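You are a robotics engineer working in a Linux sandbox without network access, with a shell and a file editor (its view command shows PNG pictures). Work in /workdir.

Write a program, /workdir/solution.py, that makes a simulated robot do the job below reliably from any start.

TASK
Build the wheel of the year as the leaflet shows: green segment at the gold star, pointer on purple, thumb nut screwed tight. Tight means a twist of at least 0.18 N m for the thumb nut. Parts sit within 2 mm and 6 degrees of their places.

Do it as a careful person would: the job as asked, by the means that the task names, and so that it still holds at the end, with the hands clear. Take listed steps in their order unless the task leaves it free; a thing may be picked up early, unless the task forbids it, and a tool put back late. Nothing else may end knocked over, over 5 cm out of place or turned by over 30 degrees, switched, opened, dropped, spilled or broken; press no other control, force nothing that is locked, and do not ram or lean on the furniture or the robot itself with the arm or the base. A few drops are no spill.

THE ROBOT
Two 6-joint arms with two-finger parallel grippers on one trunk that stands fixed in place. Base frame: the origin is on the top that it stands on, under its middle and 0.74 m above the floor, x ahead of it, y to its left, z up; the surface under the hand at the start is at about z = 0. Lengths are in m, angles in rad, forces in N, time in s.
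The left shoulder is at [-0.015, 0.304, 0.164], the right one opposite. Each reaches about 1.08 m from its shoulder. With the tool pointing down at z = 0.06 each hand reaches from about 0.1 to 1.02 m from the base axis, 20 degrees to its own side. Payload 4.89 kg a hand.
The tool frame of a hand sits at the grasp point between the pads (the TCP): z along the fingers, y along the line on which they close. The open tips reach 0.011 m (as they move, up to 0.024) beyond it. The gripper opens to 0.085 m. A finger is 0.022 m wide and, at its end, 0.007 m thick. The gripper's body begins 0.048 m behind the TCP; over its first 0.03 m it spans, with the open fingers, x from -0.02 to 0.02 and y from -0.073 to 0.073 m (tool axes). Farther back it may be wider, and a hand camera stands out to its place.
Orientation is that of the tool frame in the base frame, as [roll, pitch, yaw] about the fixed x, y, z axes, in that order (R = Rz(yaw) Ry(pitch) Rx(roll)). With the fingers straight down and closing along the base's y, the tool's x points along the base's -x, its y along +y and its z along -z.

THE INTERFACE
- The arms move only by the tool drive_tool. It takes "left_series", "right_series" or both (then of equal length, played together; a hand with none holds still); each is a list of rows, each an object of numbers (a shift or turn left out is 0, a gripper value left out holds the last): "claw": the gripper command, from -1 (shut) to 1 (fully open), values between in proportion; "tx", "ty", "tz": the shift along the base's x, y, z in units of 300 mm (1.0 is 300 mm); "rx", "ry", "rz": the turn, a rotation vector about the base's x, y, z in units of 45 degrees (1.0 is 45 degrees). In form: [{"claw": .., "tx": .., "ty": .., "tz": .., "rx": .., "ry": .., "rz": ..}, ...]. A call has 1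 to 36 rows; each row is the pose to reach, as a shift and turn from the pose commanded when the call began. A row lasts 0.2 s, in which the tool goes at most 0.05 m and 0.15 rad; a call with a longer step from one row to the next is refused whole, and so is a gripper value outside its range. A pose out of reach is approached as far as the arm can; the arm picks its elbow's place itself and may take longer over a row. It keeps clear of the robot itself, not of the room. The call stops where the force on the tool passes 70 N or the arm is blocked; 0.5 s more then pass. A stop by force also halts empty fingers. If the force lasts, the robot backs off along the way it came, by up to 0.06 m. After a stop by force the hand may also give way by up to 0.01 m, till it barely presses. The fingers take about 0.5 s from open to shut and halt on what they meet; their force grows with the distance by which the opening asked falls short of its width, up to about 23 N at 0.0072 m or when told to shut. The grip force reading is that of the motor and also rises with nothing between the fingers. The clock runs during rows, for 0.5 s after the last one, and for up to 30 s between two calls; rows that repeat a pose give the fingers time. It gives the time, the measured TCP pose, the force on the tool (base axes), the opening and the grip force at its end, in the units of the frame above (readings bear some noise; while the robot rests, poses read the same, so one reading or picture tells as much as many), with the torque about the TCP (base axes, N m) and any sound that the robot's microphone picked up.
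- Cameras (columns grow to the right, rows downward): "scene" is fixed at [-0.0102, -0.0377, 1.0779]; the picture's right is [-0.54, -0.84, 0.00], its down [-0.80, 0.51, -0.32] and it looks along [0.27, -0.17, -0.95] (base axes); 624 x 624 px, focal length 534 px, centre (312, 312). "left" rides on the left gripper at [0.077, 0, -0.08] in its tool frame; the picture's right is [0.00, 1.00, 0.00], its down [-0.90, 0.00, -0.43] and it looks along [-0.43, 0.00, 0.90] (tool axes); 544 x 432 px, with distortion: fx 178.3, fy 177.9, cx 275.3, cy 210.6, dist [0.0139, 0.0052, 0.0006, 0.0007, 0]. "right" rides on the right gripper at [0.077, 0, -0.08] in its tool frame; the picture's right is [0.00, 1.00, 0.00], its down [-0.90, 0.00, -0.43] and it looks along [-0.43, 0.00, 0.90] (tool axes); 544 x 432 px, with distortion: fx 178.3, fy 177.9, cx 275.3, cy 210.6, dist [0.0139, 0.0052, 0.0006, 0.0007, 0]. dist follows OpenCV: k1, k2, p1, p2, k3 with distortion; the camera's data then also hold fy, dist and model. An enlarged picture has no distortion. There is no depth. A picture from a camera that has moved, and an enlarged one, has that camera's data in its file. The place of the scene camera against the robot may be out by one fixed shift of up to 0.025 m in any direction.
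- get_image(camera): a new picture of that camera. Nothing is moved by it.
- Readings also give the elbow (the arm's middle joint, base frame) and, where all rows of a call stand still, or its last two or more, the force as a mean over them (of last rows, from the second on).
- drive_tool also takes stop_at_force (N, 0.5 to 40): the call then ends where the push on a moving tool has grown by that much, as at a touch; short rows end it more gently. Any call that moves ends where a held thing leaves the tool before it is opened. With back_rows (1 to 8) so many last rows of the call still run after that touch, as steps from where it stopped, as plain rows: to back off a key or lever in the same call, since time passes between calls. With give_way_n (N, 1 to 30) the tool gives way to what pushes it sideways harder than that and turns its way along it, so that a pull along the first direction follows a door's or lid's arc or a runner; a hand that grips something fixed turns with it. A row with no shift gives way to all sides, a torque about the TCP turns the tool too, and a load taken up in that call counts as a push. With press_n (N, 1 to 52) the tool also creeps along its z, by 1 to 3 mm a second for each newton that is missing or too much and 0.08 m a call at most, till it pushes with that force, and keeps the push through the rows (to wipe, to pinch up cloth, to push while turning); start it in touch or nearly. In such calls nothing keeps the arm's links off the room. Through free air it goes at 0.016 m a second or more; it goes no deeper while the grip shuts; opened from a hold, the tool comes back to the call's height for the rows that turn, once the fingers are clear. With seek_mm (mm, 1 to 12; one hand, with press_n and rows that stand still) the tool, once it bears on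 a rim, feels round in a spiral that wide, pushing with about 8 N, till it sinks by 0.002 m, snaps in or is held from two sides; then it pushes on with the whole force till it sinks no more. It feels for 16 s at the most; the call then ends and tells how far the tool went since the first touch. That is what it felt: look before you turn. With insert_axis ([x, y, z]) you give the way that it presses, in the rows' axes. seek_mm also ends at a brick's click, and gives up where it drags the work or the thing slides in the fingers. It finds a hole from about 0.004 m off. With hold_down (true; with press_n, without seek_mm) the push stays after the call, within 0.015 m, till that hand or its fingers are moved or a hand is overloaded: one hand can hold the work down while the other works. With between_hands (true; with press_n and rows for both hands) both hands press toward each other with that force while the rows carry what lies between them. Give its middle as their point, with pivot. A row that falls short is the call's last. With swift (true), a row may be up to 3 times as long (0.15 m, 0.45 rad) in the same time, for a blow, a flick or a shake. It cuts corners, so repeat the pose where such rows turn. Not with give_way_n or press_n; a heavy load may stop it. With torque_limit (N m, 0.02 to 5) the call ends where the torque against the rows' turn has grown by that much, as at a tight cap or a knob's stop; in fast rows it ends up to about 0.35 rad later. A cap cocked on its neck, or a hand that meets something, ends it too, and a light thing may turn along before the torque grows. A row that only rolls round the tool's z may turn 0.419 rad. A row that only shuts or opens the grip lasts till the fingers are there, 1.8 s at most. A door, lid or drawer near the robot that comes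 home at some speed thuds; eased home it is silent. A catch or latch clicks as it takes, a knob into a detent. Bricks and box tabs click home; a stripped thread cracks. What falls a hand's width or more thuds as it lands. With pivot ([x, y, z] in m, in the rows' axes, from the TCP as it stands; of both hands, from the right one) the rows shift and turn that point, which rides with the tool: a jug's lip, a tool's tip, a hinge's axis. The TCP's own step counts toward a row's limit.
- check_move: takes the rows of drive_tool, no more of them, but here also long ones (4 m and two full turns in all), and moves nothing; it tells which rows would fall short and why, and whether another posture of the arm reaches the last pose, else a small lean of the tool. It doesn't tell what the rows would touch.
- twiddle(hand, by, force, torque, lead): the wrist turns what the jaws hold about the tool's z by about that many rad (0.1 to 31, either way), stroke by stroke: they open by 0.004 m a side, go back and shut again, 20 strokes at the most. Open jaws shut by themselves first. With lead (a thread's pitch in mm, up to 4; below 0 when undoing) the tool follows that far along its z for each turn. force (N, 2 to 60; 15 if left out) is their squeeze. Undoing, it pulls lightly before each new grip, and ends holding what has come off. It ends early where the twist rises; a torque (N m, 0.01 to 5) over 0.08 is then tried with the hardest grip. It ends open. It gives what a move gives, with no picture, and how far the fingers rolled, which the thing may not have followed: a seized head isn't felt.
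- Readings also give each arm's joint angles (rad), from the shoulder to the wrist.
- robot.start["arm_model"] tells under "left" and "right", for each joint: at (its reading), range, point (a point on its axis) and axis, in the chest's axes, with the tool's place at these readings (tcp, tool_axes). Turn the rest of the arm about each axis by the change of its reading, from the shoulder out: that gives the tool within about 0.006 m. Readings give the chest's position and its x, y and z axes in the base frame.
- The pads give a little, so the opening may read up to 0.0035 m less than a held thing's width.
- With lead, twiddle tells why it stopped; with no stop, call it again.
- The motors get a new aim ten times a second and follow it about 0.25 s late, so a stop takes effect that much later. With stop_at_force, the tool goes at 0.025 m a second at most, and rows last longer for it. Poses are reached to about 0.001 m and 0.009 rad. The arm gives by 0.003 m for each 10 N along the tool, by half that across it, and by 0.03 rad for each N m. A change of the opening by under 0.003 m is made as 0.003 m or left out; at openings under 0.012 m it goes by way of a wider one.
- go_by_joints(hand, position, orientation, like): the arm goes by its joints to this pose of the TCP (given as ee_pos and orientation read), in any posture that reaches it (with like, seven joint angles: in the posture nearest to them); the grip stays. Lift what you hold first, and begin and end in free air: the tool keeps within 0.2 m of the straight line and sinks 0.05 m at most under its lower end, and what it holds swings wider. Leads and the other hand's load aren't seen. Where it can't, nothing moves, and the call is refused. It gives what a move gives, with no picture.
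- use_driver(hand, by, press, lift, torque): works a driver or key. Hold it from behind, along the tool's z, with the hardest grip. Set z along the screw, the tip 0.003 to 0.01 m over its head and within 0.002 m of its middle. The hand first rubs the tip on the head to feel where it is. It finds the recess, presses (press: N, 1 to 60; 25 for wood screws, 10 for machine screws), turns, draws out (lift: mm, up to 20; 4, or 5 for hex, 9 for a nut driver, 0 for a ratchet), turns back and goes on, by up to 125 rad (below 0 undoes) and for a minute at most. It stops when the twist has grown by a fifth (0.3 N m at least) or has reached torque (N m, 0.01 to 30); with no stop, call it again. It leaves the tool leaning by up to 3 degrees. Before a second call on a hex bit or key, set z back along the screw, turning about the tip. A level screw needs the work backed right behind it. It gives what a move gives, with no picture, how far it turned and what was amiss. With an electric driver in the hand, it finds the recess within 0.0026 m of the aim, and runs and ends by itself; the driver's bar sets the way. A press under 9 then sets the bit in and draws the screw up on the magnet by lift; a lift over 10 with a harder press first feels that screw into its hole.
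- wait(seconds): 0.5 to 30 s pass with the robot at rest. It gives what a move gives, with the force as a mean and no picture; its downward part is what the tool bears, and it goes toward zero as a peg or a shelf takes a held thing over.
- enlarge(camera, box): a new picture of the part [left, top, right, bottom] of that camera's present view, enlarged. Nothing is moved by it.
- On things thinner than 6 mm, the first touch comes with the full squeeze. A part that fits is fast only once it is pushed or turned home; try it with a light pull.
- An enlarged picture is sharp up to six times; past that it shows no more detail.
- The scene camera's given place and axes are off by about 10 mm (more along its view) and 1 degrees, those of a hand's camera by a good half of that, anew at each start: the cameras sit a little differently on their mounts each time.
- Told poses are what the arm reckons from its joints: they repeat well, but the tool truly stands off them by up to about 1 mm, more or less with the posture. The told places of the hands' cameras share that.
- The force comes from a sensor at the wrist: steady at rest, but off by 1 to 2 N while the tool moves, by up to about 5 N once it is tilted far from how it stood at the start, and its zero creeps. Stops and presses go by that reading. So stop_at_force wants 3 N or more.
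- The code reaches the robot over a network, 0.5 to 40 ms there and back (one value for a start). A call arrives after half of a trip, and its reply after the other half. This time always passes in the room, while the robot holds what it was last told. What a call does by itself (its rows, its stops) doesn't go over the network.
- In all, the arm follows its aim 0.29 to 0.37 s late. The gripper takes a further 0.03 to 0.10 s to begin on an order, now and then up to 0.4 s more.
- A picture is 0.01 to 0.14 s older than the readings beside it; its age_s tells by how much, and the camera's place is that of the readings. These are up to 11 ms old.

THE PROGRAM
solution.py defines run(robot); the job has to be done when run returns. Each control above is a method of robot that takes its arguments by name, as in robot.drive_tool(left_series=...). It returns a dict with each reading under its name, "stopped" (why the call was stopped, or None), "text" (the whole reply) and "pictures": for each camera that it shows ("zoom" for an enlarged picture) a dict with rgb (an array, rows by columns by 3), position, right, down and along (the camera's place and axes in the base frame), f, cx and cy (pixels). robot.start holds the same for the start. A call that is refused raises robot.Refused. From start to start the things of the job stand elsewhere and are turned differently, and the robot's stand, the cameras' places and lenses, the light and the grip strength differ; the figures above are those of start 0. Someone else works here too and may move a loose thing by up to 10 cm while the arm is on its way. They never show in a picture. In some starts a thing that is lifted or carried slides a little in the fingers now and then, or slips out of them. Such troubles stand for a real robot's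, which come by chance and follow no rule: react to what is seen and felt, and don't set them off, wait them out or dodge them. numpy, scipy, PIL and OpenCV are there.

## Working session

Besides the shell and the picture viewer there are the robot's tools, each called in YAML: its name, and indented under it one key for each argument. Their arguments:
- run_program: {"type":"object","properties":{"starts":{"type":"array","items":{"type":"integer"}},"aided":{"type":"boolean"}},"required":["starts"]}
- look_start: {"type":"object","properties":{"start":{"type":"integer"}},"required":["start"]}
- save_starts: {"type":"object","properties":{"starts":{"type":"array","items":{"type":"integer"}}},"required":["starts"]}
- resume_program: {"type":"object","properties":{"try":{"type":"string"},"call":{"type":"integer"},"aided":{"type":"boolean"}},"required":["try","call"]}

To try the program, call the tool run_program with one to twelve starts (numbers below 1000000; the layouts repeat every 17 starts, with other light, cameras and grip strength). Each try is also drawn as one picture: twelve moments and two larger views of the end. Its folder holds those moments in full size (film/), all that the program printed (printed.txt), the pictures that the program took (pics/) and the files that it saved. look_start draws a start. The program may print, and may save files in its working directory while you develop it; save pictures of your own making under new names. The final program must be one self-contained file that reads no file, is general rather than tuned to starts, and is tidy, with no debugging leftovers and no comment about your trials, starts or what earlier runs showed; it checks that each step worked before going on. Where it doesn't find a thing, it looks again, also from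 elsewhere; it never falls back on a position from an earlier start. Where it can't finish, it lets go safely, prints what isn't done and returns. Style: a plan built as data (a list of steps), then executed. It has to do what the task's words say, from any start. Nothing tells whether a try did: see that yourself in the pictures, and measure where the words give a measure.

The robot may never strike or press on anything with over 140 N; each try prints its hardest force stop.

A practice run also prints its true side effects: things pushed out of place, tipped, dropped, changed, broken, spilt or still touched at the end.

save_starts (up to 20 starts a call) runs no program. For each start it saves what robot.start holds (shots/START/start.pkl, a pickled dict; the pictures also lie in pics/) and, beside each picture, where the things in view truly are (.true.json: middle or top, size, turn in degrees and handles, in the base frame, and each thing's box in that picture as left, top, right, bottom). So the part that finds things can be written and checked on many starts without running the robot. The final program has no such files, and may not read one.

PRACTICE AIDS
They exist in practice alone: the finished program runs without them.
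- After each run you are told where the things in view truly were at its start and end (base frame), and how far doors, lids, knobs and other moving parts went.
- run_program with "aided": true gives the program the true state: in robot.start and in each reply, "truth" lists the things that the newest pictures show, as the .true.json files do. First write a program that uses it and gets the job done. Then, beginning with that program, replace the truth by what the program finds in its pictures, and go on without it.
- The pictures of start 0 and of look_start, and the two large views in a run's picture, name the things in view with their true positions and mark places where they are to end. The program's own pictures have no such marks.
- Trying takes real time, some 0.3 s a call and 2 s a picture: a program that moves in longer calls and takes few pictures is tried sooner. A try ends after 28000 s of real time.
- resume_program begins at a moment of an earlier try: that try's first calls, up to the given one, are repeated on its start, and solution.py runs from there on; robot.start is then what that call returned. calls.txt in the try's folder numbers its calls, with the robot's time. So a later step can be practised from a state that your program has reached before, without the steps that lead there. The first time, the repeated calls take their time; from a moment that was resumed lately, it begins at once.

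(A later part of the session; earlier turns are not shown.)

```bash
cd /workdir && ls && wc -l src/*.py && cat src/a_head.py src/b_shapes.py
```

```text
__pycache__
build.sh
cal1.pkl
cal1.py
col.pkl
dbg.py
dbg_drop.py
dbg_flip.py
dbg_torque.py
e1.py
e2.py
e3.py
ed.py
err9.pkl
fin.py
kin.py
meas.py
meas2.py
parts.py
pics
runs
shots
solution.py
src
src_v2
src_v3
src_v4
src_v5
start0
summ.py
t1.py
t10.py
t11.py
t12.py
t13.py
t14.py
t15.py
t16.py
t17.py
t18.py
t19.py
t2.py
t20.py
t21.py
t22.py
t22b.py
t23.py
t24.py
t25.py
t3.py
t4.py
t5.py
t6.py
t7.py
t8.py
t9.py
tab.py
view
vt.py
xlib.py
  100 src/a_head.py
  169 src/b_shapes.py
  178 src/c_vision.py
  161 src/d_arm.py
  205 src/e_bench.py
  474 src/f_job.py
 1287 total
"""Builds the wheel of the year: eight segments, the pointer and the thumb nut.

One arm works at a time while the other is parked behind its own base. Each hand camera is first
calibrated on the slate disc. Parts are found by their outlines, measured again in the fingers,
lined up with the disc in the same picture, set down under a force guard and then inspected.
"""
from collections import Counter
from copy import copy
from dataclasses import dataclass, field
from itertools import product

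import cv2
import numpy as np
from scipy import fft, ndimage
from scipy.optimize import least_squares, linear_sum_assignment
from scipy.spatial.transform import Rotation

# The wheel, clockwise from the gold star.
COLOURS = ("green", "white", "yellow", "pink", "orange", "red", "blue", "purple")

PLAN = [
    ("get_ready",),
    ("survey", "left"),
    ("survey", "right"),
    *[("mount", colour) for colour in COLOURS],
    ("inspect", *COLOURS),
    ("mount", "pointer"),
    ("mount", "nut"),
    ("tighten",),
    ("inspect", *COLOURS, "pointer", "nut"),
    ("withdraw",),
]


class Setback(Exception):
    """A step went wrong, but may work on another attempt."""


class OutOfReach(Setback):
    """The arm has no way to a pose, and has not moved."""


# ---------------------------------------------------------------- poses (4 x 4 matrices)

def shift(x=0.0, y=0.0, z=0.0):
    pose = np.eye(4)
    pose[:3, 3] = x, y, z
    return pose


def turn(x=0.0, y=0.0, z=0.0):
    pose = np.eye(4)
    pose[:3, :3] = Rotation.from_rotvec([x, y, z]).as_matrix()
    return pose


def nudge(vector):
    """The pose for three shifts and a rotation vector."""
    return shift(*vector[:3]) @ turn(*vector[3:])


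def inverse(pose):
    return np.linalg.inv(pose)


def apply(pose, points):
    return np.asarray(points) @ pose[:3, :3].T + pose[:3, 3]


def rotation_between(start, end):
    """The rotation vector, in base axes, that takes one pose's attitude to another's."""
    return Rotation.from_matrix(end[:3, :3] @ start[:3, :3].T).as_rotvec()


def gap(a, b):
    """The level distance between two poses."""
    return np.linalg.norm(a[:2, 3] - b[:2, 3])


def tilt(pose):
    return np.arccos(np.clip(pose[2, 2], -1, 1))


def heading(pose):
    return np.arctan2(pose[1, 0], pose[0, 0])


def wrap(angle):
    return (angle + np.pi) % (2 * np.pi) - np.pi


def on_table(pose):
    return shift(*pose[:2, 3]) @ turn(z=heading(pose))


def at_height(pose, z):
    return shift(z=z - pose[2, 3]) @ pose


DOWN = np.diag([-1.0, 1.0, -1.0, 1.0])


# ---------------------------------------------------------------- shapes of the things

def circle(radius, x=0.0, y=0.0, count=16, start=0.0):
    angles = start + np.arange(count) * 2 * np.pi / count
    return np.c_[x + radius * np.cos(angles), y + radius * np.sin(angles)]


def edge(polygon, z, spacing=0.002, foot=False):
    """Points along an anticlockwise polygon, as rows of place, outward normal, foot flag and direction.

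    The edge at a thing's foot is only seen where its normal faces the camera.
    """
    rows = []
    for a, b in zip(polygon, np.roll(polygon, -1, axis=0)):
        length = np.linalg.norm(b - a)
        count = max(1, round(length / spacing))
        x, y = (b - a) / length
        rows += [(*(a + (b - a) * (i + 0.5) / count), z, y, -x, 0, foot, x, y, 0) for i in range(count)]
    return np.array(rows)


@dataclass(eq=False)
class Shape:
    """A part as it lies on the table, with its origin on its underside."""
    outline: np.ndarray
    height: float
    edges: np.ndarray
    turns: np.ndarray
    credit: float = 0.0  # added to the quality of its fits

    @property
    def radius(self):
        return np.linalg.norm(self.outline, axis=1).max()

    @property
    def corners(self):
        return np.vstack([np.c_[self.outline, np.full(len(self.outline), z)] for z in (0, self.height)])


DISC_RADIUS, DISC_TOP, PEG_TOP, HUB_TOP, STUD_TOP = 0.125, 0.016, 0.0283, 0.033, 0.054
SLOT_RADIUS, MARK_RADIUS, PEG_RADIAL, PEG_ACROSS = 0.077, 0.1127, 0.088, 0.021
SLOT_ANGLE = np.pi / 4
ALL_TURNS = np.radians(np.arange(0, 360, 5))


def segment_shape():
    arc = np.linspace(0.3865, -0.3865, 13)
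    outline = np.vstack([[(-0.0210, 0.052), (0.0210, 0.052)], 0.102 * np.c_[np.sin(arc), np.cos(arc)]])
    outline -= 0, SLOT_RADIUS
    holes = [edge(circle(0.0033, x, PEG_RADIAL - SLOT_RADIUS), 0.016) for x in (-PEG_ACROSS, PEG_ACROSS)]
    edges = [edge(outline, 0.016), edge(outline, 0.0002, 0.004, foot=True), *holes]
    return Shape(outline, 0.016, np.vstack(edges), ALL_TURNS)


def pointer_shape(hole, spacing=0.002, credit=0.0):
    arc = np.linspace(1.335, 2 * np.pi - 1.335, 21)
    outline = np.vstack([[(0.066, -0.002), (0.066, 0.002)], np.c_[0.0176 * np.cos(arc), 0.0178 * np.sin(arc)]])
    edges = [edge(outline, 0.010), edge(circle(hole, count=8, start=np.pi / 8), 0.010, spacing)]
    return Shape(outline, 0.010, np.vstack(edges), ALL_TURNS, credit)


def nut_shape(face):
    edges = [edge(circle(face, count=32), 0.017), edge(circle(0.0146, count=32), 0.0, 0.004, foot=True),
             edge(circle(0.0042, count=24), 0.017)]
    return Shape(circle(0.0148, count=32), 0.017, np.vstack(edges), np.zeros(1))


def nut_on_side_shape():
    """Its axis lies along x. The flanks mirror the table and are often not to be seen, hence the credit."""
    outline = np.array([(1, -1), (1, 1), (-1, 1), (-1, -1)]) * (0.0085, 0.0148)
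    ends = [(0.0085 * end, radius * y, 0.0145 + radius * z, end, 0, 0, radius * z < 0.006, 0, z, -y)
            for end, (radius, count) in product((-1, 1), ((0.0136, 32), (0.0042, 16)))
            for y, z in circle(1.0, count=count) if radius * z > -0.008]
    flanks = [(x, 0.0148 * side, 0.0145, 0, side, 0, 0, 1, 0, 0)
              for side, x in product((-1, 1), np.linspace(-0.006, 0.006, 5))]
    return Shape(outline, 0.029, np.array(ends + flanks), ALL_TURNS[:36], credit=0.15)


def rim_shape():
    edges = [edge(circle(DISC_RADIUS, count=120), DISC_TOP - 0.001, 0.01),
             edge(circle(0.025, count=32), HUB_TOP, 0.01)]
    return Shape(circle(DISC_RADIUS, count=32), DISC_TOP - 0.001, np.vstack(edges), np.zeros(1))


def disc_shape():
    rim = rim_shape()
    star = np.tile([0.0108, 0.0043], 5)[:, None] * circle(1.0, count=10) + (MARK_RADIUS, 0)
    edges = [rim.edges, edge(star, DISC_TOP, 0.003)]
    for slot in range(8):
        frame = turn(z=slot * SLOT_ANGLE)
        if slot:
            edges.append(edge(circle(0.0018, *apply(frame, (MARK_RADIUS, 0, 0))[:2], count=12), DISC_TOP))
        for across in (-PEG_ACROSS, PEG_ACROSS):
            edges.append(edge(circle(0.0016, *apply(frame, (PEG_RADIAL, across, 0))[:2], count=8), PEG_TOP))
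    return Shape(rim.outline, rim.height, np.vstack(edges), rim.turns)


SEGMENT, RIM, DISC = segment_shape(), rim_shape(), disc_shape()
# Turned over, the nut shows a wider face, and the pointer a chamfer whose inner edge looks like the plain hole.
POINTER, POINTER_OVER = pointer_shape(hole=0.0101), pointer_shape(hole=0.0117, spacing=0.001, credit=0.17)
NUT, NUT_OVER, NUT_ON_SIDE = nut_shape(face=0.01345), nut_shape(face=0.014), nut_on_side_shape()
SHAPES = {**dict.fromkeys(COLOURS, SEGMENT), "pointer": POINTER, "nut": NUT}

# All the ways in which a part of each shape may lie after a fall.
LIES = {shape: lies for lies in ((SEGMENT,), (POINTER, POINTER_OVER), (NUT, NUT_OVER, NUT_ON_SIDE)) for shape in lies}

# Where each part belongs, in the disc's frame (x toward the star).
SEATS = {colour: turn(z=-slot * SLOT_ANGLE) @ shift(SLOT_RADIUS, 0, DISC_TOP) @ turn(z=-np.pi / 2)
         for slot, colour in enumerate(COLOURS)}
SEATS["pointer"] = turn(z=-COLOURS.index("purple") * SLOT_ANGLE) @ shift(z=HUB_TOP)
SEATS["nut"] = shift(z=HUB_TOP + POINTER.height)


# ---------------------------------------------------------------- the hand

FULL_OPENING, EMPTY = 0.085, 0.008


def finger_reach(opening):
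    """How far the fingertips stand beyond the TCP; the fingers swing on links as they open."""
    return 0.057 * np.sqrt(1 - (opening / 0.114 - 0.094) ** 2) - 0.0327


def gripper_blocks(opening):
    """The corners, in the tool frame, of blocks that enclose the fingers and their links."""
    tip, inner = finger_reach(opening), opening / 2
    blocks = [list(product((-0.02, 0.02), (-0.04, 0.04), (-0.07, -0.056)))]
    for side in (-1, 1):
        pad = [(x, side * y, z) for x in (-0.0115, 0.0115)
               for y, z in ((inner, tip), (inner + 0.009, tip), (inner + 0.016, tip - 0.04), (inner, tip - 0.04))]
        links = [(x, side * y, z) for x in (-0.019, 0.019)
                 for y, z in ((inner - 0.002, tip - 0.04), (inner + 0.03, tip - 0.03), (0.078, -0.07), (0.012, -0.07))]
        blocks += [pad, links]
    return [np.array(block) for block in blocks]


# Balls (x, y, z, radius in the tool frame) that stand for the fingers, links, camera and wrist.
HAND_BALLS = np.array([(0, -0.03, 0, 0.02), (0, 0.03, 0, 0.02), (0, -0.05, -0.06, 0.023), (0, 0.05, -0.06, 0.023),
                       (0.077, 0, -0.085, 0.03), (0, 0, -0.13, 0.045), (0, 0, -0.22, 0.055), (0, 0, -0.28, 0.05)])
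CLUTTER_TOP = 0.29


class Grip:
    """A way to take a part, the tips just off the table. Spin turns it; lean raises the camera."""

    def __init__(self, shape, spin=0.0, lean=0.0):
        rim = edge(shape.outline, 0, 0.001)[:, :3]

        def span(twist=0.0, slide=0.0):
            points = apply(turn(z=-spin - twist), rim)
            across = points[abs(points[:, 0] - slide) < 0.011, 1]
            return np.ptp(across), (across.min() + across.max()) / 2

        self.lean = lean
        self.width, middle = span()
        # How much farther the fingers could close if the part twisted or slid a little.
        self.wobble = self.width - min(span(*change)[0] for change in product((-0.1, 0, 0.1), (-0.004, 0, 0.004)))
        self.opening = min(self.width + 0.014, FULL_OPENING)
        self.can_seat = lean == 0 if shape is NUT else abs(np.sin(spin)) < 0.01
        pad_height = 0.0022 + 0.008 * np.cos(lean) + 0.011 * np.sin(lean)
        self.pose = (turn(z=spin) @ shift(0, middle, pad_height) @ turn(y=lean)
                     @ DOWN @ shift(z=0.008 - finger_reach(self.width)))


def grips_of(shape):
    grips = [Grip(shape, *angles) for angles in product(np.arange(16) * np.pi / 8, np.radians([0, 15, 30, 42]))]
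    return [grip for grip in grips if grip.width < FULL_OPENING - 0.007]
```

```bash
cd /workdir && cat src/c_vision.py
```

```text
# ---------------------------------------------------------------- seeing

# How far a fit may stray from its guess: three shifts and three turns in the part's frame.
IN_PLANE = np.array([1e-2, 1e-2, 3e-5, 1e-4, 1e-4, 0.2])
IN_FINGERS = np.array([1e-2, 1e-2, 1e-2, 1e-3, 0.2, 0.2])
UP_AND_DOWN = np.array([1e-4, 1e-4, 1e-2, 1e-4, 1e-4, 1e-4])
FREE = np.array([1e-2, 1e-2, 1e-2, 0.2, 0.2, 0.2])


def chroma(rgb):
    """Hue and saturation as one complex number."""
    rgb = np.asarray(rgb, float)
    return rgb @ np.exp(2j * np.pi / 3 * np.arange(3)) / np.maximum(rgb.max(axis=-1), 1)


def told_camera(picture):
    pose = shift(*picture["position"])
    pose[:3, :3] = Rotation.from_matrix(np.c_[picture["right"], picture["down"], picture["along"]]).as_matrix()
    return pose


class View:
    """An undistorted picture of a hand camera, with the parts that the gripper hides masked."""

    def __init__(self, picture, arm):
        self.told = told_camera(picture)
        self.camera, self.table_colour = self.told @ arm.mount_error, arm.table_colour
        self.f, self.centre = picture["f"], np.array([picture["cx"], picture["cy"]]) - 0.5
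        self.rgb = np.ascontiguousarray(picture["rgb"][..., :3])
        self.level = self.rgb.astype(np.float32) + 30
        self.tone = np.log(self.level)
        self.clear = np.zeros(self.rgb.shape[:2], np.uint8)
        self.clear[3:-3, 3:-3] = 1
        for block in gripper_blocks(arm.opening):
            self.hide(apply(arm.pose, block))

    def project(self, points):
        local = apply(inverse(self.camera), points)
        return self.f * local[..., :2] / np.maximum(local[..., 2:], 1e-3) + self.centre

    def hide(self, corners):
        hull = cv2.convexHull(np.round(self.project(corners)).astype(np.int32))
        cv2.fillConvexPoly(self.clear, hull, 0)

    def without(self, *things):
        """The same view with these things (shape, pose) masked as well."""
        view = copy(self)
        view.clear = self.clear.copy()
        for shape, pose in things:
            view.hide(apply(pose, shape.corners))
        return view

    @staticmethod
    def pick(image, pixels):
        pixels = np.clip(pixels, -9, 9999).astype(np.float32)
        grid = pixels.reshape(len(pixels), -1, 2)
        values = cv2.remap(image, grid, None, cv2.INTER_LINEAR, borderMode=cv2.BORDER_REPLICATE)
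        return values.reshape(pixels.shape[:-1] + image.shape[2:])

    def sees(self, points):
        return self.pick(self.clear, self.project(points)) > 0

    def colours(self, points):
        """The colours at those of the points that are in sight."""
        return self.pick(self.rgb, self.project(points))[self.sees(points)].astype(float)

    def shows_table(self, points):
        return abs(chroma(self.pick(self.rgb, self.project(points))) - self.table_colour) < 0.13

    def pixel_size(self, point):
        return max(apply(inverse(self.camera), point)[2], 0.02) / self.f

    def edges_near(self, pixels, normals, reach):
        """The offset to the nearest clear edge along each normal, in pixels, and its strength."""
        offsets = np.arange(-reach - 2, reach + 2.01, 0.5)
        line = pixels[:, None] + offsets[:, None] * normals[:, None]
        along = normals[:, None, ::-1] * (1, -1)
        profile = sum(self.pick(self.level, line + side * along) for side in (-1, 0, 1))
        profile /= profile.mean(axis=1, keepdims=True)
        slope = 2 * np.linalg.norm(ndimage.gaussian_filter1d(profile, 1.6, axis=1, order=1), axis=2)
        before, middle, after = slope[:, 3:-5], slope[:, 4:-4], slope[:, 5:-3]
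        strength = middle ** 2 / (middle ** 2 + 0.05 ** 2) * (middle >= before) * (middle > after)
        merit = strength * middle ** 0.25 * np.exp(-0.5 * (offsets[4:-4] / (0.7 * reach)) ** 2)
        best = np.arange(len(pixels)), merit.argmax(axis=1)
        bend = np.minimum(before[best] - 2 * middle[best] + after[best], -1e-9)
        fraction = np.clip(0.5 * (before[best] - after[best]) / bend, -0.5, 0.5)
        return offsets[4:-4][best[1]] + 0.5 * fraction, strength[best]


def edge_terms(view, shape, pose, reach):
    """Linearised distances from a shape's visible edges to those in the picture."""
    points, normals = apply(pose, shape.edges[:, :3]), shape.edges[:, 3:6] @ pose[:3, :3].T
    sight = view.camera[:3, 3] - points
    facing = (sight * normals).sum(axis=1) / np.linalg.norm(sight, axis=1)
    keep = view.sees(points) & ((shape.edges[:, 6] == 0) | (facing > 0.15))
    if keep.sum() < 8:
        return np.zeros((0, 6)), np.zeros(0), np.zeros(0)
    points, pixels = points[keep], view.project(points[keep])
    along = view.project(points + 1e-4 * shape.edges[keep, 7:] @ pose[:3, :3].T) - pixels
    across = along[:, ::-1] * (1, -1) / np.linalg.norm(along, axis=1, keepdims=True)
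    size = view.pixel_size(pose[:3, 3])
    offsets, strength = view.edges_near(pixels, across, max(reach / size, 1.5))
    moved = [view.project(apply(pose @ nudge(1e-5 * axis), shape.edges[keep, :3])) for axis in np.eye(6)]
    slopes = np.stack([((m - pixels) * across).sum(axis=1) / 1e-5 for m in moved], axis=1)
    return slopes * size, offsets * size, strength


def fit(views, shape, guess, leeway, reach=0.004):
    """Fits a shape's edges to the pictures. Gives its pose, and as quality the share of edges that match."""
    pose = guess
    fine = max(0.0003, 0.6 * min(view.pixel_size(guess[:3, 3]) for view in views))
    for scale in np.r_[np.geomspace(max(reach, 2 * fine), 2 * fine, 7), 2 * fine, 2 * fine]:
        slopes, offsets, strength = map(np.concatenate, zip(*(edge_terms(v, shape, pose, scale) for v in views)))
        if len(offsets) < 20:
            return guess, 0.0
        relative = inverse(guess) @ pose
        strayed = np.r_[relative[:3, 3], rotation_between(np.eye(4), relative)]
        stiffness = (0.3 * scale / leeway) ** 2
        step = np.zeros(6)
        for _ in range(4):
            weights = strength / (1 + ((offsets - slopes @ step) / (0.3 * scale)) ** 2) ** 2
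            step = np.linalg.solve((slopes.T * weights) @ slopes + np.diag(stiffness),
                                   slopes.T @ (weights * offsets) - stiffness * strayed)
        pose = pose @ nudge(step)
    return pose, np.mean((abs(offsets) < 1.3 * fine) & (strength > 0.3)) + shape.credit


def best_fit(views, shape, guesses, leeway, reaches):
    fits = [fit(views, shape, guess, leeway, reach) for guess, reach in product(guesses, reaches)]
    return max(fits, key=lambda result: result[1])


def fit_anyhow(views, view, shape, guess):
    """Fits a part that one of the views suggests. It is taken to lie flat unless a slant fits clearly better."""
    slants = [guess] + [guess @ turn(x, y) for x, y in circle(0.3, count=4)]
    rough, _ = best_fit([view], shape, slants, FREE, [0.006])
    pose, quality = fit(views, shape, rough, FREE, 0.008)
    if pose[2, 3] < 0.005:
        flat, flat_quality = fit(views, shape, on_table(pose), IN_PLANE)
        if flat_quality > quality - 0.1:
            return flat, flat_quality
    return pose, quality


def plane_grid(frame, half, step):
    axis = np.arange(-round(half / step), round(half / step) + 1) * step
    x, y = np.meshgrid(axis, axis, indexing="ij")
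    return axis, apply(frame, np.stack([x, y, np.zeros_like(x)], axis=-1))


def candidates(view, shape, frame, half, count, turns=None):
    """The poses within a square on the frame's x-y plane where the shape's outline matches best."""
    turns = shape.turns if turns is None else turns
    step = np.clip(half / 100, 0.001, 0.0016)
    top = shape.edges[(shape.edges[:, 6] == 0) & (shape.edges[:, 2] <= shape.height)]
    axis, points = plane_grid(frame @ shift(z=top[:, 2].mean()), half + shape.radius, step)
    blur = max(0.01, 0.4 * step / view.pixel_size(frame[:3, 3]))
    flat = view.pick(cv2.GaussianBlur(view.tone, (0, 0), blur), view.project(points))
    slope = (ndimage.gaussian_filter(flat, (1, 1, 0), order=(1, 0, 0))
             + 1j * ndimage.gaussian_filter(flat, (1, 1, 0), order=(0, 1, 0)))
    directions = (slope ** 2).sum(axis=2) / ((abs(slope) ** 2).sum(axis=2) + 0.04 ** 2) * view.sees(points)
    size = [fft.next_fast_len(len(axis))] * 2
    spectrum = fft.fft2(directions.astype(np.complex64), size)
    best, best_turn = np.zeros((2, *directions.shape))
    for angle in turns:
        cells = np.round(apply(turn(z=angle), top[:, :3])[:, :2] / step).astype(int)
        kernel = np.zeros(size, np.complex64)
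        np.add.at(kernel, tuple(cells.T), ((top[:, 3] + 1j * top[:, 4]) * np.exp(1j * angle)) ** 2 / len(top))
        score = fft.ifft2(spectrum * fft.fft2(kernel).conj()).real[:len(axis), :len(axis)]
        best_turn[score > best] = angle
        best = np.maximum(best, score)
    inside = abs(axis) <= half
    best *= np.outer(inside, inside) * (best == ndimage.maximum_filter(best, 9))
    order = np.argsort(-best, axis=None)[:count]
    return [frame @ shift(axis[i], axis[j]) @ turn(z=best_turn[i, j])
            for i, j in zip(*np.unravel_index(order, best.shape)) if best[i, j] > 0.3]
```

```bash
cd /workdir && cat src/d_arm.py src/e_bench.py
```

```text
# ---------------------------------------------------------------- moving

WRIST_OFFSET = 0.134  # the tool stands this far beside the plane of its arm
HIGH = 0.34           # with the TCP this high, the hand clears everything on the table
MOST_ROLL = 2.93      # leaves the wrist some room for corrections before its stop

# The way to the parking place, between the arm's base and the mast: inward bearing, radius.
PARKING = ((0.9, 0.36), (1.55, 0.258), (2.85, 0.258), (3.1, 0.45))


class Arm:
    """One arm with its gripper and camera."""

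    def __init__(self, robot, side):
        self.robot, self.side, self.sign = robot, side, 1 if side == "left" else -1
        self.base = np.add(robot.start["arm_model"][side]["point"][0], robot.start["chest position"])[:2]
        self.read(robot.start)
        self.lens = robot.start["pictures"][side]
        self.camera_mount = inverse(self.pose) @ told_camera(self.lens)
        self.mount_error, self.table_colour = np.eye(4), None
        self.parked = self.laden = False

    def read(self, reply):
        self.pose = shift(*reply[f"{self.side}_ee_pos"])
        self.pose[:3, :3] = Rotation.from_euler("xyz", reply[f"{self.side}_orientation"]).as_matrix()
        self.opening = reply[f"{self.side}_width"]
        return reply

    def look(self, centre, half):
        """An enlarged picture of a level square."""
        height, width = self.lens["rgb"].shape[:2]
        square = np.array(list(product((-half, half), (-half, half), (0, 0.03))))
        local = apply(inverse(self.pose @ self.camera_mount @ self.mount_error), centre[:3, 3] + square)
        pixels = self.lens["f"] * local[:, :2] / np.maximum(local[:, 2:], 0.01) + (self.lens["cx"], self.lens["cy"])
        low, high = (np.clip(p, 0, (width, height)).astype(int) for p in (pixels.min(axis=0), pixels.max(axis=0)))
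        if (high - low).min() < 20:
            raise Setback("the place to look at is out of sight")
        picture = self.robot.enlarge(camera=self.side, box=[*low.tolist(), *high.tolist()])["pictures"]["zoom"]
        return View(picture, self)

    def plane(self, bearing, radius):
        """The heading of the arm's plane for a TCP at this bearing and radius."""
        return bearing + self.sign * np.arcsin(min(WRIST_OFFSET / radius, 1))

    def polar(self, pose):
        """A pose as bearing and radius about the base, height, wrist roll and lean (x, y)."""
        x, y = pose[:2, 3] - self.base
        bearing, radius = wrap(np.arctan2(y, x) + self.sign) - self.sign, np.hypot(x, y)
        upright = pose @ DOWN
        lean = np.array([-upright[1, 2], upright[0, 2]]) / np.sinc(tilt(upright) / np.pi)
        roll = wrap(heading(turn(*-lean) @ upright) - self.plane(bearing, radius))
        return np.array([bearing, radius, pose[2, 3], roll, *lean])

    def cartesian(self, polar):
        bearing, radius, z, roll, *lean = polar
        x, y = self.base + radius * np.array([np.cos(bearing), np.sin(bearing)])
        return shift(x, y, z) @ turn(*lean) @ turn(z=self.plane(bearing, radius) + roll) @ DOWN

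    def path(self, waypoints, stride=1.0):
        """Poses a row apart along polar waypoints, so that the wrist never passes its stop."""
        poses = []
        for a, b in zip(waypoints, waypoints[1:]):
            samples = [self.cartesian(polar) for polar in np.linspace(a, b, 9)]
            length = max(np.linalg.norm(q[:3, 3] - p[:3, 3]) for p, q in zip(samples, samples[1:]))
            angle = max(np.linalg.norm(rotation_between(p, q)) for p, q in zip(samples, samples[1:]))
            rows = 8 * max(length / (0.024 if self.laden else 0.045), angle / 0.135)
            poses += [self.cartesian(polar) for polar in np.linspace(a, b, int(np.ceil(rows / stride)) + 1)[1:]]
        return poses

    def rows(self, poses):
        rows, last = [], np.zeros(3)
        for pose in poses:
            vector = rotation_between(self.pose, pose)
            the_long_way = vector * (1 - 2 * np.pi / max(np.linalg.norm(vector), 1e-9))
            last = min(vector, the_long_way, key=lambda option: np.linalg.norm(option - last))
            values = np.r_[(pose[:3, 3] - self.pose[:3, 3]) / 0.3, last / (np.pi / 4)]
            rows.append(dict(zip(("tx", "ty", "tz", "rx", "ry", "rz"), values.tolist())))
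        return rows

    def can_follow(self, waypoints):
        waypoints = [self.polar(self.pose), *waypoints]
        stride = len(self.path(waypoints)) / (36 - len(waypoints))
        try:
            reply = self.robot.check_move(**{f"{self.side}_series": self.rows(self.path(waypoints, max(stride, 1)))})
        except self.robot.Refused:
            return False
        return "every row is in reach" in reply["text"]

    def drive(self, poses, opening=None, **options):
        claw = {} if opening is None else {"claw": float(np.clip(2 * opening / FULL_OPENING - 1, -1, 1))}
        rows = [{**row, **claw} for row in self.rows(poses)]
        stopped = self.read(self.robot.drive_tool(**{f"{self.side}_series": rows}, **options))["stopped"] or ""
        if self.laden and (self.opening < EMPTY or "left the tool" in stopped):
            raise Setback("the part has slipped from the fingers")
        return stopped

    def follow(self, waypoints):
        """Goes along polar waypoints and checks that the hand arrives."""
        poses = self.path([self.polar(self.pose), *waypoints])
        for first in range(0, len(poses), 34):
            stretch = poses[first:first + 34]
            stopped = self.drive(stretch + stretch[-1:])
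            if stopped or np.linalg.norm(stretch[-1][:3, 3] - self.pose[:3, 3]) > 0.008:
                raise Setback(f"the {self.side} hand did not arrive ({stopped or 'out of reach'})")

    def glide(self, target, step=0.03, **options):
        """A short straight move. Gives the reason if it was stopped."""
        move, vector = target[:3, 3] - self.pose[:3, 3], rotation_between(self.pose, target)
        count = min(int(max(np.linalg.norm(move) / step, np.linalg.norm(vector) / 0.1)) + 1, 35)
        attitude = shift(*-self.pose[:3, 3]) @ self.pose
        poses = [shift(*self.pose[:3, 3] + move * share) @ turn(*vector * share) @ attitude
                 for share in np.arange(1, count + 1) / count]
        return self.drive(poses + poses[-1:], **options)

    def set_opening(self, opening):
        self.drive([self.pose], opening)

    def ways_to(self, target, floor):
        """Ways to a pose that cross the table at the floor height or above, each with its detour."""
        start, end = self.polar(self.pose), self.polar(target)
        for height, bulge in product((floor, floor + 0.02, 0.2, HIGH), (0, -0.07, 0.07, -0.14)):
            up, down = climb(start, height), climb(end, height)
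            middle = (up[-1] + down[-1]) / 2 + (0, bulge, 0, 0, 0, 0)
            yield [*up, middle, *down[::-1], end], 4 * abs(height - floor) + abs(bulge)

    def can_reach(self, *poses):
        """Whether the hand could come down from above to the first pose and go on through the rest."""
        goals = [self.polar(pose) for pose in poses]
        way = [*climb(self.polar(self.pose), HIGH), *climb(goals[0], HIGH)[::-1], *goals]
        return all(abs(goal[3]) < MOST_ROLL for goal in goals) and self.can_follow(way)

    def parking_way(self):
        return [np.array([-self.sign * bearing, radius, HIGH + 0.02, 0, 0, 0]) for bearing, radius in PARKING]

    def stand_aside(self):
        """Clears the middle of the table."""
        here = self.polar(self.pose)
        aside = np.array([-self.sign * 0.1, 0.33, HIGH + 0.02, np.clip(here[3], -2.5, 2.5), 0, 0])
        if not self.parked and abs(here - aside).max() > 0.03:
            self.follow([*climb(here, HIGH + 0.02), aside])

    def park(self):
        """Clears the arm's own side of the table as well."""
        if not self.parked:
            self.follow(climb(self.polar(self.pose), HIGH + 0.02) + self.parking_way())
            self.parked = True

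    def unpark(self):
        if self.parked:
            self.follow(self.parking_way()[::-1])
            self.parked = False


def climb(polar, height):
    """Polar waypoints up to a height: straight up at first, then within easy reach at that height."""
    height = max(height, polar[2])
    clear = np.r_[polar[:2], min(polar[2] + 0.06, height), polar[3:]]
    easy = np.clip(polar[1], 0.26, 0.96 - 0.6 * height) if height > clear[2] else polar[1]
    return [clear, np.r_[polar[0], easy, height, polar[3:]]]


# ---------------------------------------------------------------- knowing what lies where

SURE, FAIR = 0.6, 0.45  # shares of matching edges: to believe a new find, and to confirm an old one
PAINTS = {"green": (75, 130, 65), "white": (242, 228, 215), "yellow": (238, 205, 50), "pink": (245, 150, 185),
          "orange": (250, 130, 50), "red": (190, 45, 45), "blue": (55, 95, 185), "purple": (130, 65, 165)}


def find_disc(view, around, half):
    """The disc's pose, with x toward the gold star, and how well it fits."""
    level = FREE * (1, 1, 1, 0.1, 0.1, 1)
    spikes, notches = circle(0.005, MARK_RADIUS, count=5), circle(0.0085, MARK_RADIUS, count=5, start=np.pi / 5)
    probes = np.c_[np.vstack([spikes, notches]), np.full(10, DISC_TOP)]
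    found = [(around, 0.0)]
    for guess, height in product(candidates(view, RIM, around, half, 2), (-0.005, 0.005)):
        rim, _ = fit([view], RIM, guess @ shift(z=height), level, 0.008)
        poses = [rim @ turn(z=angle) for angle in np.radians(np.arange(0, 360, 0.5))]
        gold = view.pick(view.tone, view.project(np.array([apply(pose, probes) for pose in poses]))) @ (1, 0.5, -1)
        found.append(fit([view], DISC, poses[np.argmax(gold @ np.repeat([1, -1], 5))], level, 0.002))
    return max(found, key=lambda result: result[1])


def solve_mount(sightings):
    """The camera's mounting error and the disc's pose that explain all (view, disc pose) pairs."""
    def rays(camera, disc):
        local = apply(inverse(camera) @ disc, DISC.corners)
        return local[:, :2] / local[:, 2:]

    def residuals(x):
        disc = shift(*x[6:9]) @ turn(z=x[9])
        errors = [rays(view.told @ nudge(x[:6]), disc) - rays(view.camera, seen) for view, seen in sightings]
        return np.r_[np.ravel(errors) / 0.01, x[:3] / 0.006, x[3:6] / 0.01, x[8] / 0.0007]

    first = sightings[0][1]
    x = least_squares(residuals, np.r_[np.zeros(6), first[:2, 3], 0, heading(first)]).x
    return nudge(x[:6]), shift(*x[6:9]) @ turn(z=x[9])


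@dataclass(eq=False)
class Part:
    shape: Shape
    pose: np.ndarray
    colour: complex = 0j
    evidence: dict = field(default_factory=dict)
    seen_close: bool = False
    mounted: bool = False
    missed_grips: int = 0

    def seen(self, view, pose, quality, close=False):
        self.pose = pose
        self.evidence[tuple(view.told[:3, 3].round(2))] = quality - 0.5
        self.note_colour(view, pose, close)

    def note_colour(self, view, pose, close=False):
        """Of the colours seen on the part's face, the least washed-out is kept."""
        face = view.colours(apply(pose, edge(self.shape.outline, self.shape.height)[:, :3] * (0.8, 0.8, 1)))
        if close:
            face = face[np.argsort(-abs(chroma(face)))[:len(face) // 3]]
        if len(face) > 10:
            self.colour = max(self.colour, chroma(np.median(face, axis=0)), key=abs)
            self.seen_close |= close

    def mismatch(self, colour):
        """How unlike a paint the part looks. From afar, glare may wash any paint toward white."""
        if self.seen_close:
            return -0.5 if colour == min(COLOURS, key=lambda other: abs(self.colour - chroma(PAINTS[other]))) else 1
        glare = np.linspace(0, 1, 21) * (chroma(PAINTS["white"]) - chroma(PAINTS[colour]))
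        return (abs(self.colour - chroma(PAINTS[colour]) - glare) + 0.3 * abs(glare)).min()

    @property
    def certainty(self):
        """Above 1 for a real part. The nut's plain outline has to be seen from two places."""
        return sum(self.evidence.values()) / (0.55 if self.shape in LIES[NUT] else 0.28)


class Bench:
    """The disc, the parts, and the footprint of everything else on the table."""
    CELL = 0.005

    def __init__(self):
        self.disc = np.eye(4)
        self.parts = []
        self.axis, self.cells = plane_grid(np.eye(4), 1.0, self.CELL)
        self.seen, self.open = np.zeros((2, *self.cells.shape[:2]), bool)
        self.room = np.ones(self.seen.shape)

    def seat(self, name):
        return self.disc @ SEATS[name]

    def move_disc(self, pose):
        for part in self.parts:
            if part.mounted:
                part.pose = pose @ inverse(self.disc) @ part.pose
        self.disc = pose

    def fit_disc(self, view):
        """Brings the disc's pose up to date from a close picture. Tells whether it is still there."""
        view = view.without(*[(part.shape, part.pose) for part in self.parts if part.mounted])
        pose, quality = best_fit([view], DISC, [self.disc], IN_PLANE, (0.002, 0.004, 0.008))
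        if quality > FAIR:
            self.move_disc(pose)
        return quality > FAIR

    def part(self, name):
        """The part of this name, or None. The segments are named all together, by their colours."""
        alike = [part for part in self.parts if part.shape in LIES[SHAPES[name]] and part.certainty > 1]
        if name not in COLOURS:
            return max(alike, key=lambda part: part.certainty, default=None)
        costs = [[part.mismatch(colour) for part in alike] for colour in COLOURS]
        return {COLOURS[i]: alike[j] for i, j in zip(*linear_sum_assignment(costs)) if costs[i][j] < 0.35}.get(name)

    def others(self, part):
        return [other for other in self.parts if other is not part and other.certainty > 1]

    def footprints(self):
        return [(self.disc, DISC_RADIUS)] + [(part.pose, part.shape.radius) for part in self.parts]

    def known_at(self, shape, pose):
        return next((part for part in self.parts
                     if part.shape in LIES[shape] and np.linalg.norm(part.pose[:3, 3] - pose[:3, 3]) < 0.012), None)

    def add(self, part):
        self.parts.append(part)
        return part

    def scan(self, view, centre, half):
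        """Records the parts that lie on the bare table within a square."""
        for shape in (SEGMENT, POINTER, NUT):
            rim = edge(shape.outline, shape.height / 2)
            ring = rim[:, :3] + 0.015 * rim[:, 3:6]
            for guess in candidates(view, shape, centre, half, 8):
                pose, quality = fit([view], shape, guess, IN_PLANE)
                around, known = apply(pose, ring), self.known_at(shape, pose)
                sight = view.sees(around)
                if quality > SURE and sight.mean() > 0.7 and view.shows_table(around)[sight].mean() > 0.6:
                    (known or self.add(Part(shape, pose))).seen(view, pose, quality)
                elif quality > 0.85 and known:
                    known.note_colour(view, pose)

    def scan_for_stray(self, views, lies, centre, half):
        """Looks in several pictures for an unknown part. Near the disc or another part, it may lie aslant."""
        def possible(shape, pose):
            return pose[2, 3] > -0.003 and self.room_at(pose[:3, 3]) > 0.015 and not self.known_at(shape, pose)

        fits = []
        for view, shape, height in product(views[-2:], lies, (0.0, 0.018, 0.034)):
            guesses = candidates(view, shape, at_height(centre, height), half, 60)
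            for guess in [guess for guess in guesses if possible(shape, guess)][:6]:
                if any(gap(guess, pose) < radius + shape.radius for pose, radius in self.footprints()):
                    fits.append((*fit_anyhow(views, view, shape, guess), shape))
                elif height == 0:
                    fits.append((*best_fit(views, shape, [guess], IN_PLANE, (0.002, 0.004, 0.008)), shape))
        fits = [(pose, quality, shape) for pose, quality, shape in fits if possible(shape, pose)]
        pose, quality, shape = max(fits, key=lambda result: result[1], default=(centre, 0, lies[0]))
        part = Part(shape, pose)
        for view in views:
            part.seen(view, part.pose, quality)
        return self.add(part) if quality > SURE and part.certainty > 1 else None

    def map_clutter(self, view):
        """Whatever has never looked like table, disc or part is taken for something tall."""
        sight = view.sees(self.cells)
        covered = ndimage.binary_closing(sight & ~view.shows_table(self.cells), iterations=3)
        self.seen |= sight
        self.open |= ndimage.binary_erosion(sight, iterations=3) & ~ndimage.binary_fill_holes(covered)
        for pose, radius in self.footprints():
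            self.open |= np.linalg.norm(self.cells[..., :2] - pose[:2, 3], axis=2) < radius + 0.005
        clutter = ndimage.binary_opening(ndimage.binary_erosion(self.seen, iterations=3) & ~self.open, iterations=2)
        self.room = self.CELL * (ndimage.distance_transform_edt(~clutter) - ndimage.distance_transform_edt(clutter))

    def room_at(self, points):
        """The level distance from each point to the nearest clutter; below 0 within it."""
        cells = np.clip(np.round((points[..., :2] - self.axis[0]) / self.CELL).astype(int), 0, len(self.axis) - 1)
        return self.room[cells[..., 0], cells[..., 1]]

    def crowding(self, tool_poses):
        """For each pose, how far the hand would intrude on a margin round the clutter."""
        centres = np.array([apply(pose, HAND_BALLS[:, :3]) for pose in tool_poses])
        intrusion = np.maximum(HAND_BALLS[:, 3] + 0.03 - self.room_at(centres), 0)
        return ((intrusion / 0.03) ** 2 * (centres[..., 2] - HAND_BALLS[:, 3] < CLUTTER_TOP)).sum(axis=1)

    def hits_stud(self, part_poses):
        return any(gap(pose, self.disc) < 0.062 and pose[2, 3] < STUD_TOP + 0.002 for pose in part_poses)

    def obstruction(self, part, grip):
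        """How far the disc or another part would stand above the tips, where the fingers close."""
        things = [(DISC.edges, self.disc), (edge(circle(0.011), STUD_TOP), self.disc)]
        things += [(other.shape.edges, other.pose) for other in self.others(part)]
        points = np.vstack([apply(pose, edges[:, :3]) for edges, pose in things])
        x, y, z = apply(inverse(part.pose @ grip.pose), points).T
        between = (abs(x) < 0.013) & (abs(y) < grip.opening / 2 + 0.009)
        return np.max(finger_reach(grip.width) - z[between], initial=0)

    def free_spot(self, part, bases):
        """The nearest place on the table with room for the part and the fingers, in both arms' reach."""
        def distance(point):
            return np.linalg.norm(self.cells[..., :2] - point[:2], axis=2)

        slack = [self.room - 0.1, distance(self.disc[:, 3]) - DISC_RADIUS - 0.06, self.cells[..., 0] - 0.12]
        slack += [0.26 - abs(distance(base) - 0.53) for base in bases]
        slack += [distance(other.pose[:, 3]) - other.shape.radius - part.shape.radius - 0.02
                  for other in self.others(part)]
        cost = distance(part.pose[:, 3]) + 10 * np.maximum(-np.min(slack, axis=0), 0) + ~self.open
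        return shift(*self.cells.reshape(-1, 3)[cost.argmin()]) @ turn(z=heading(part.pose))
```

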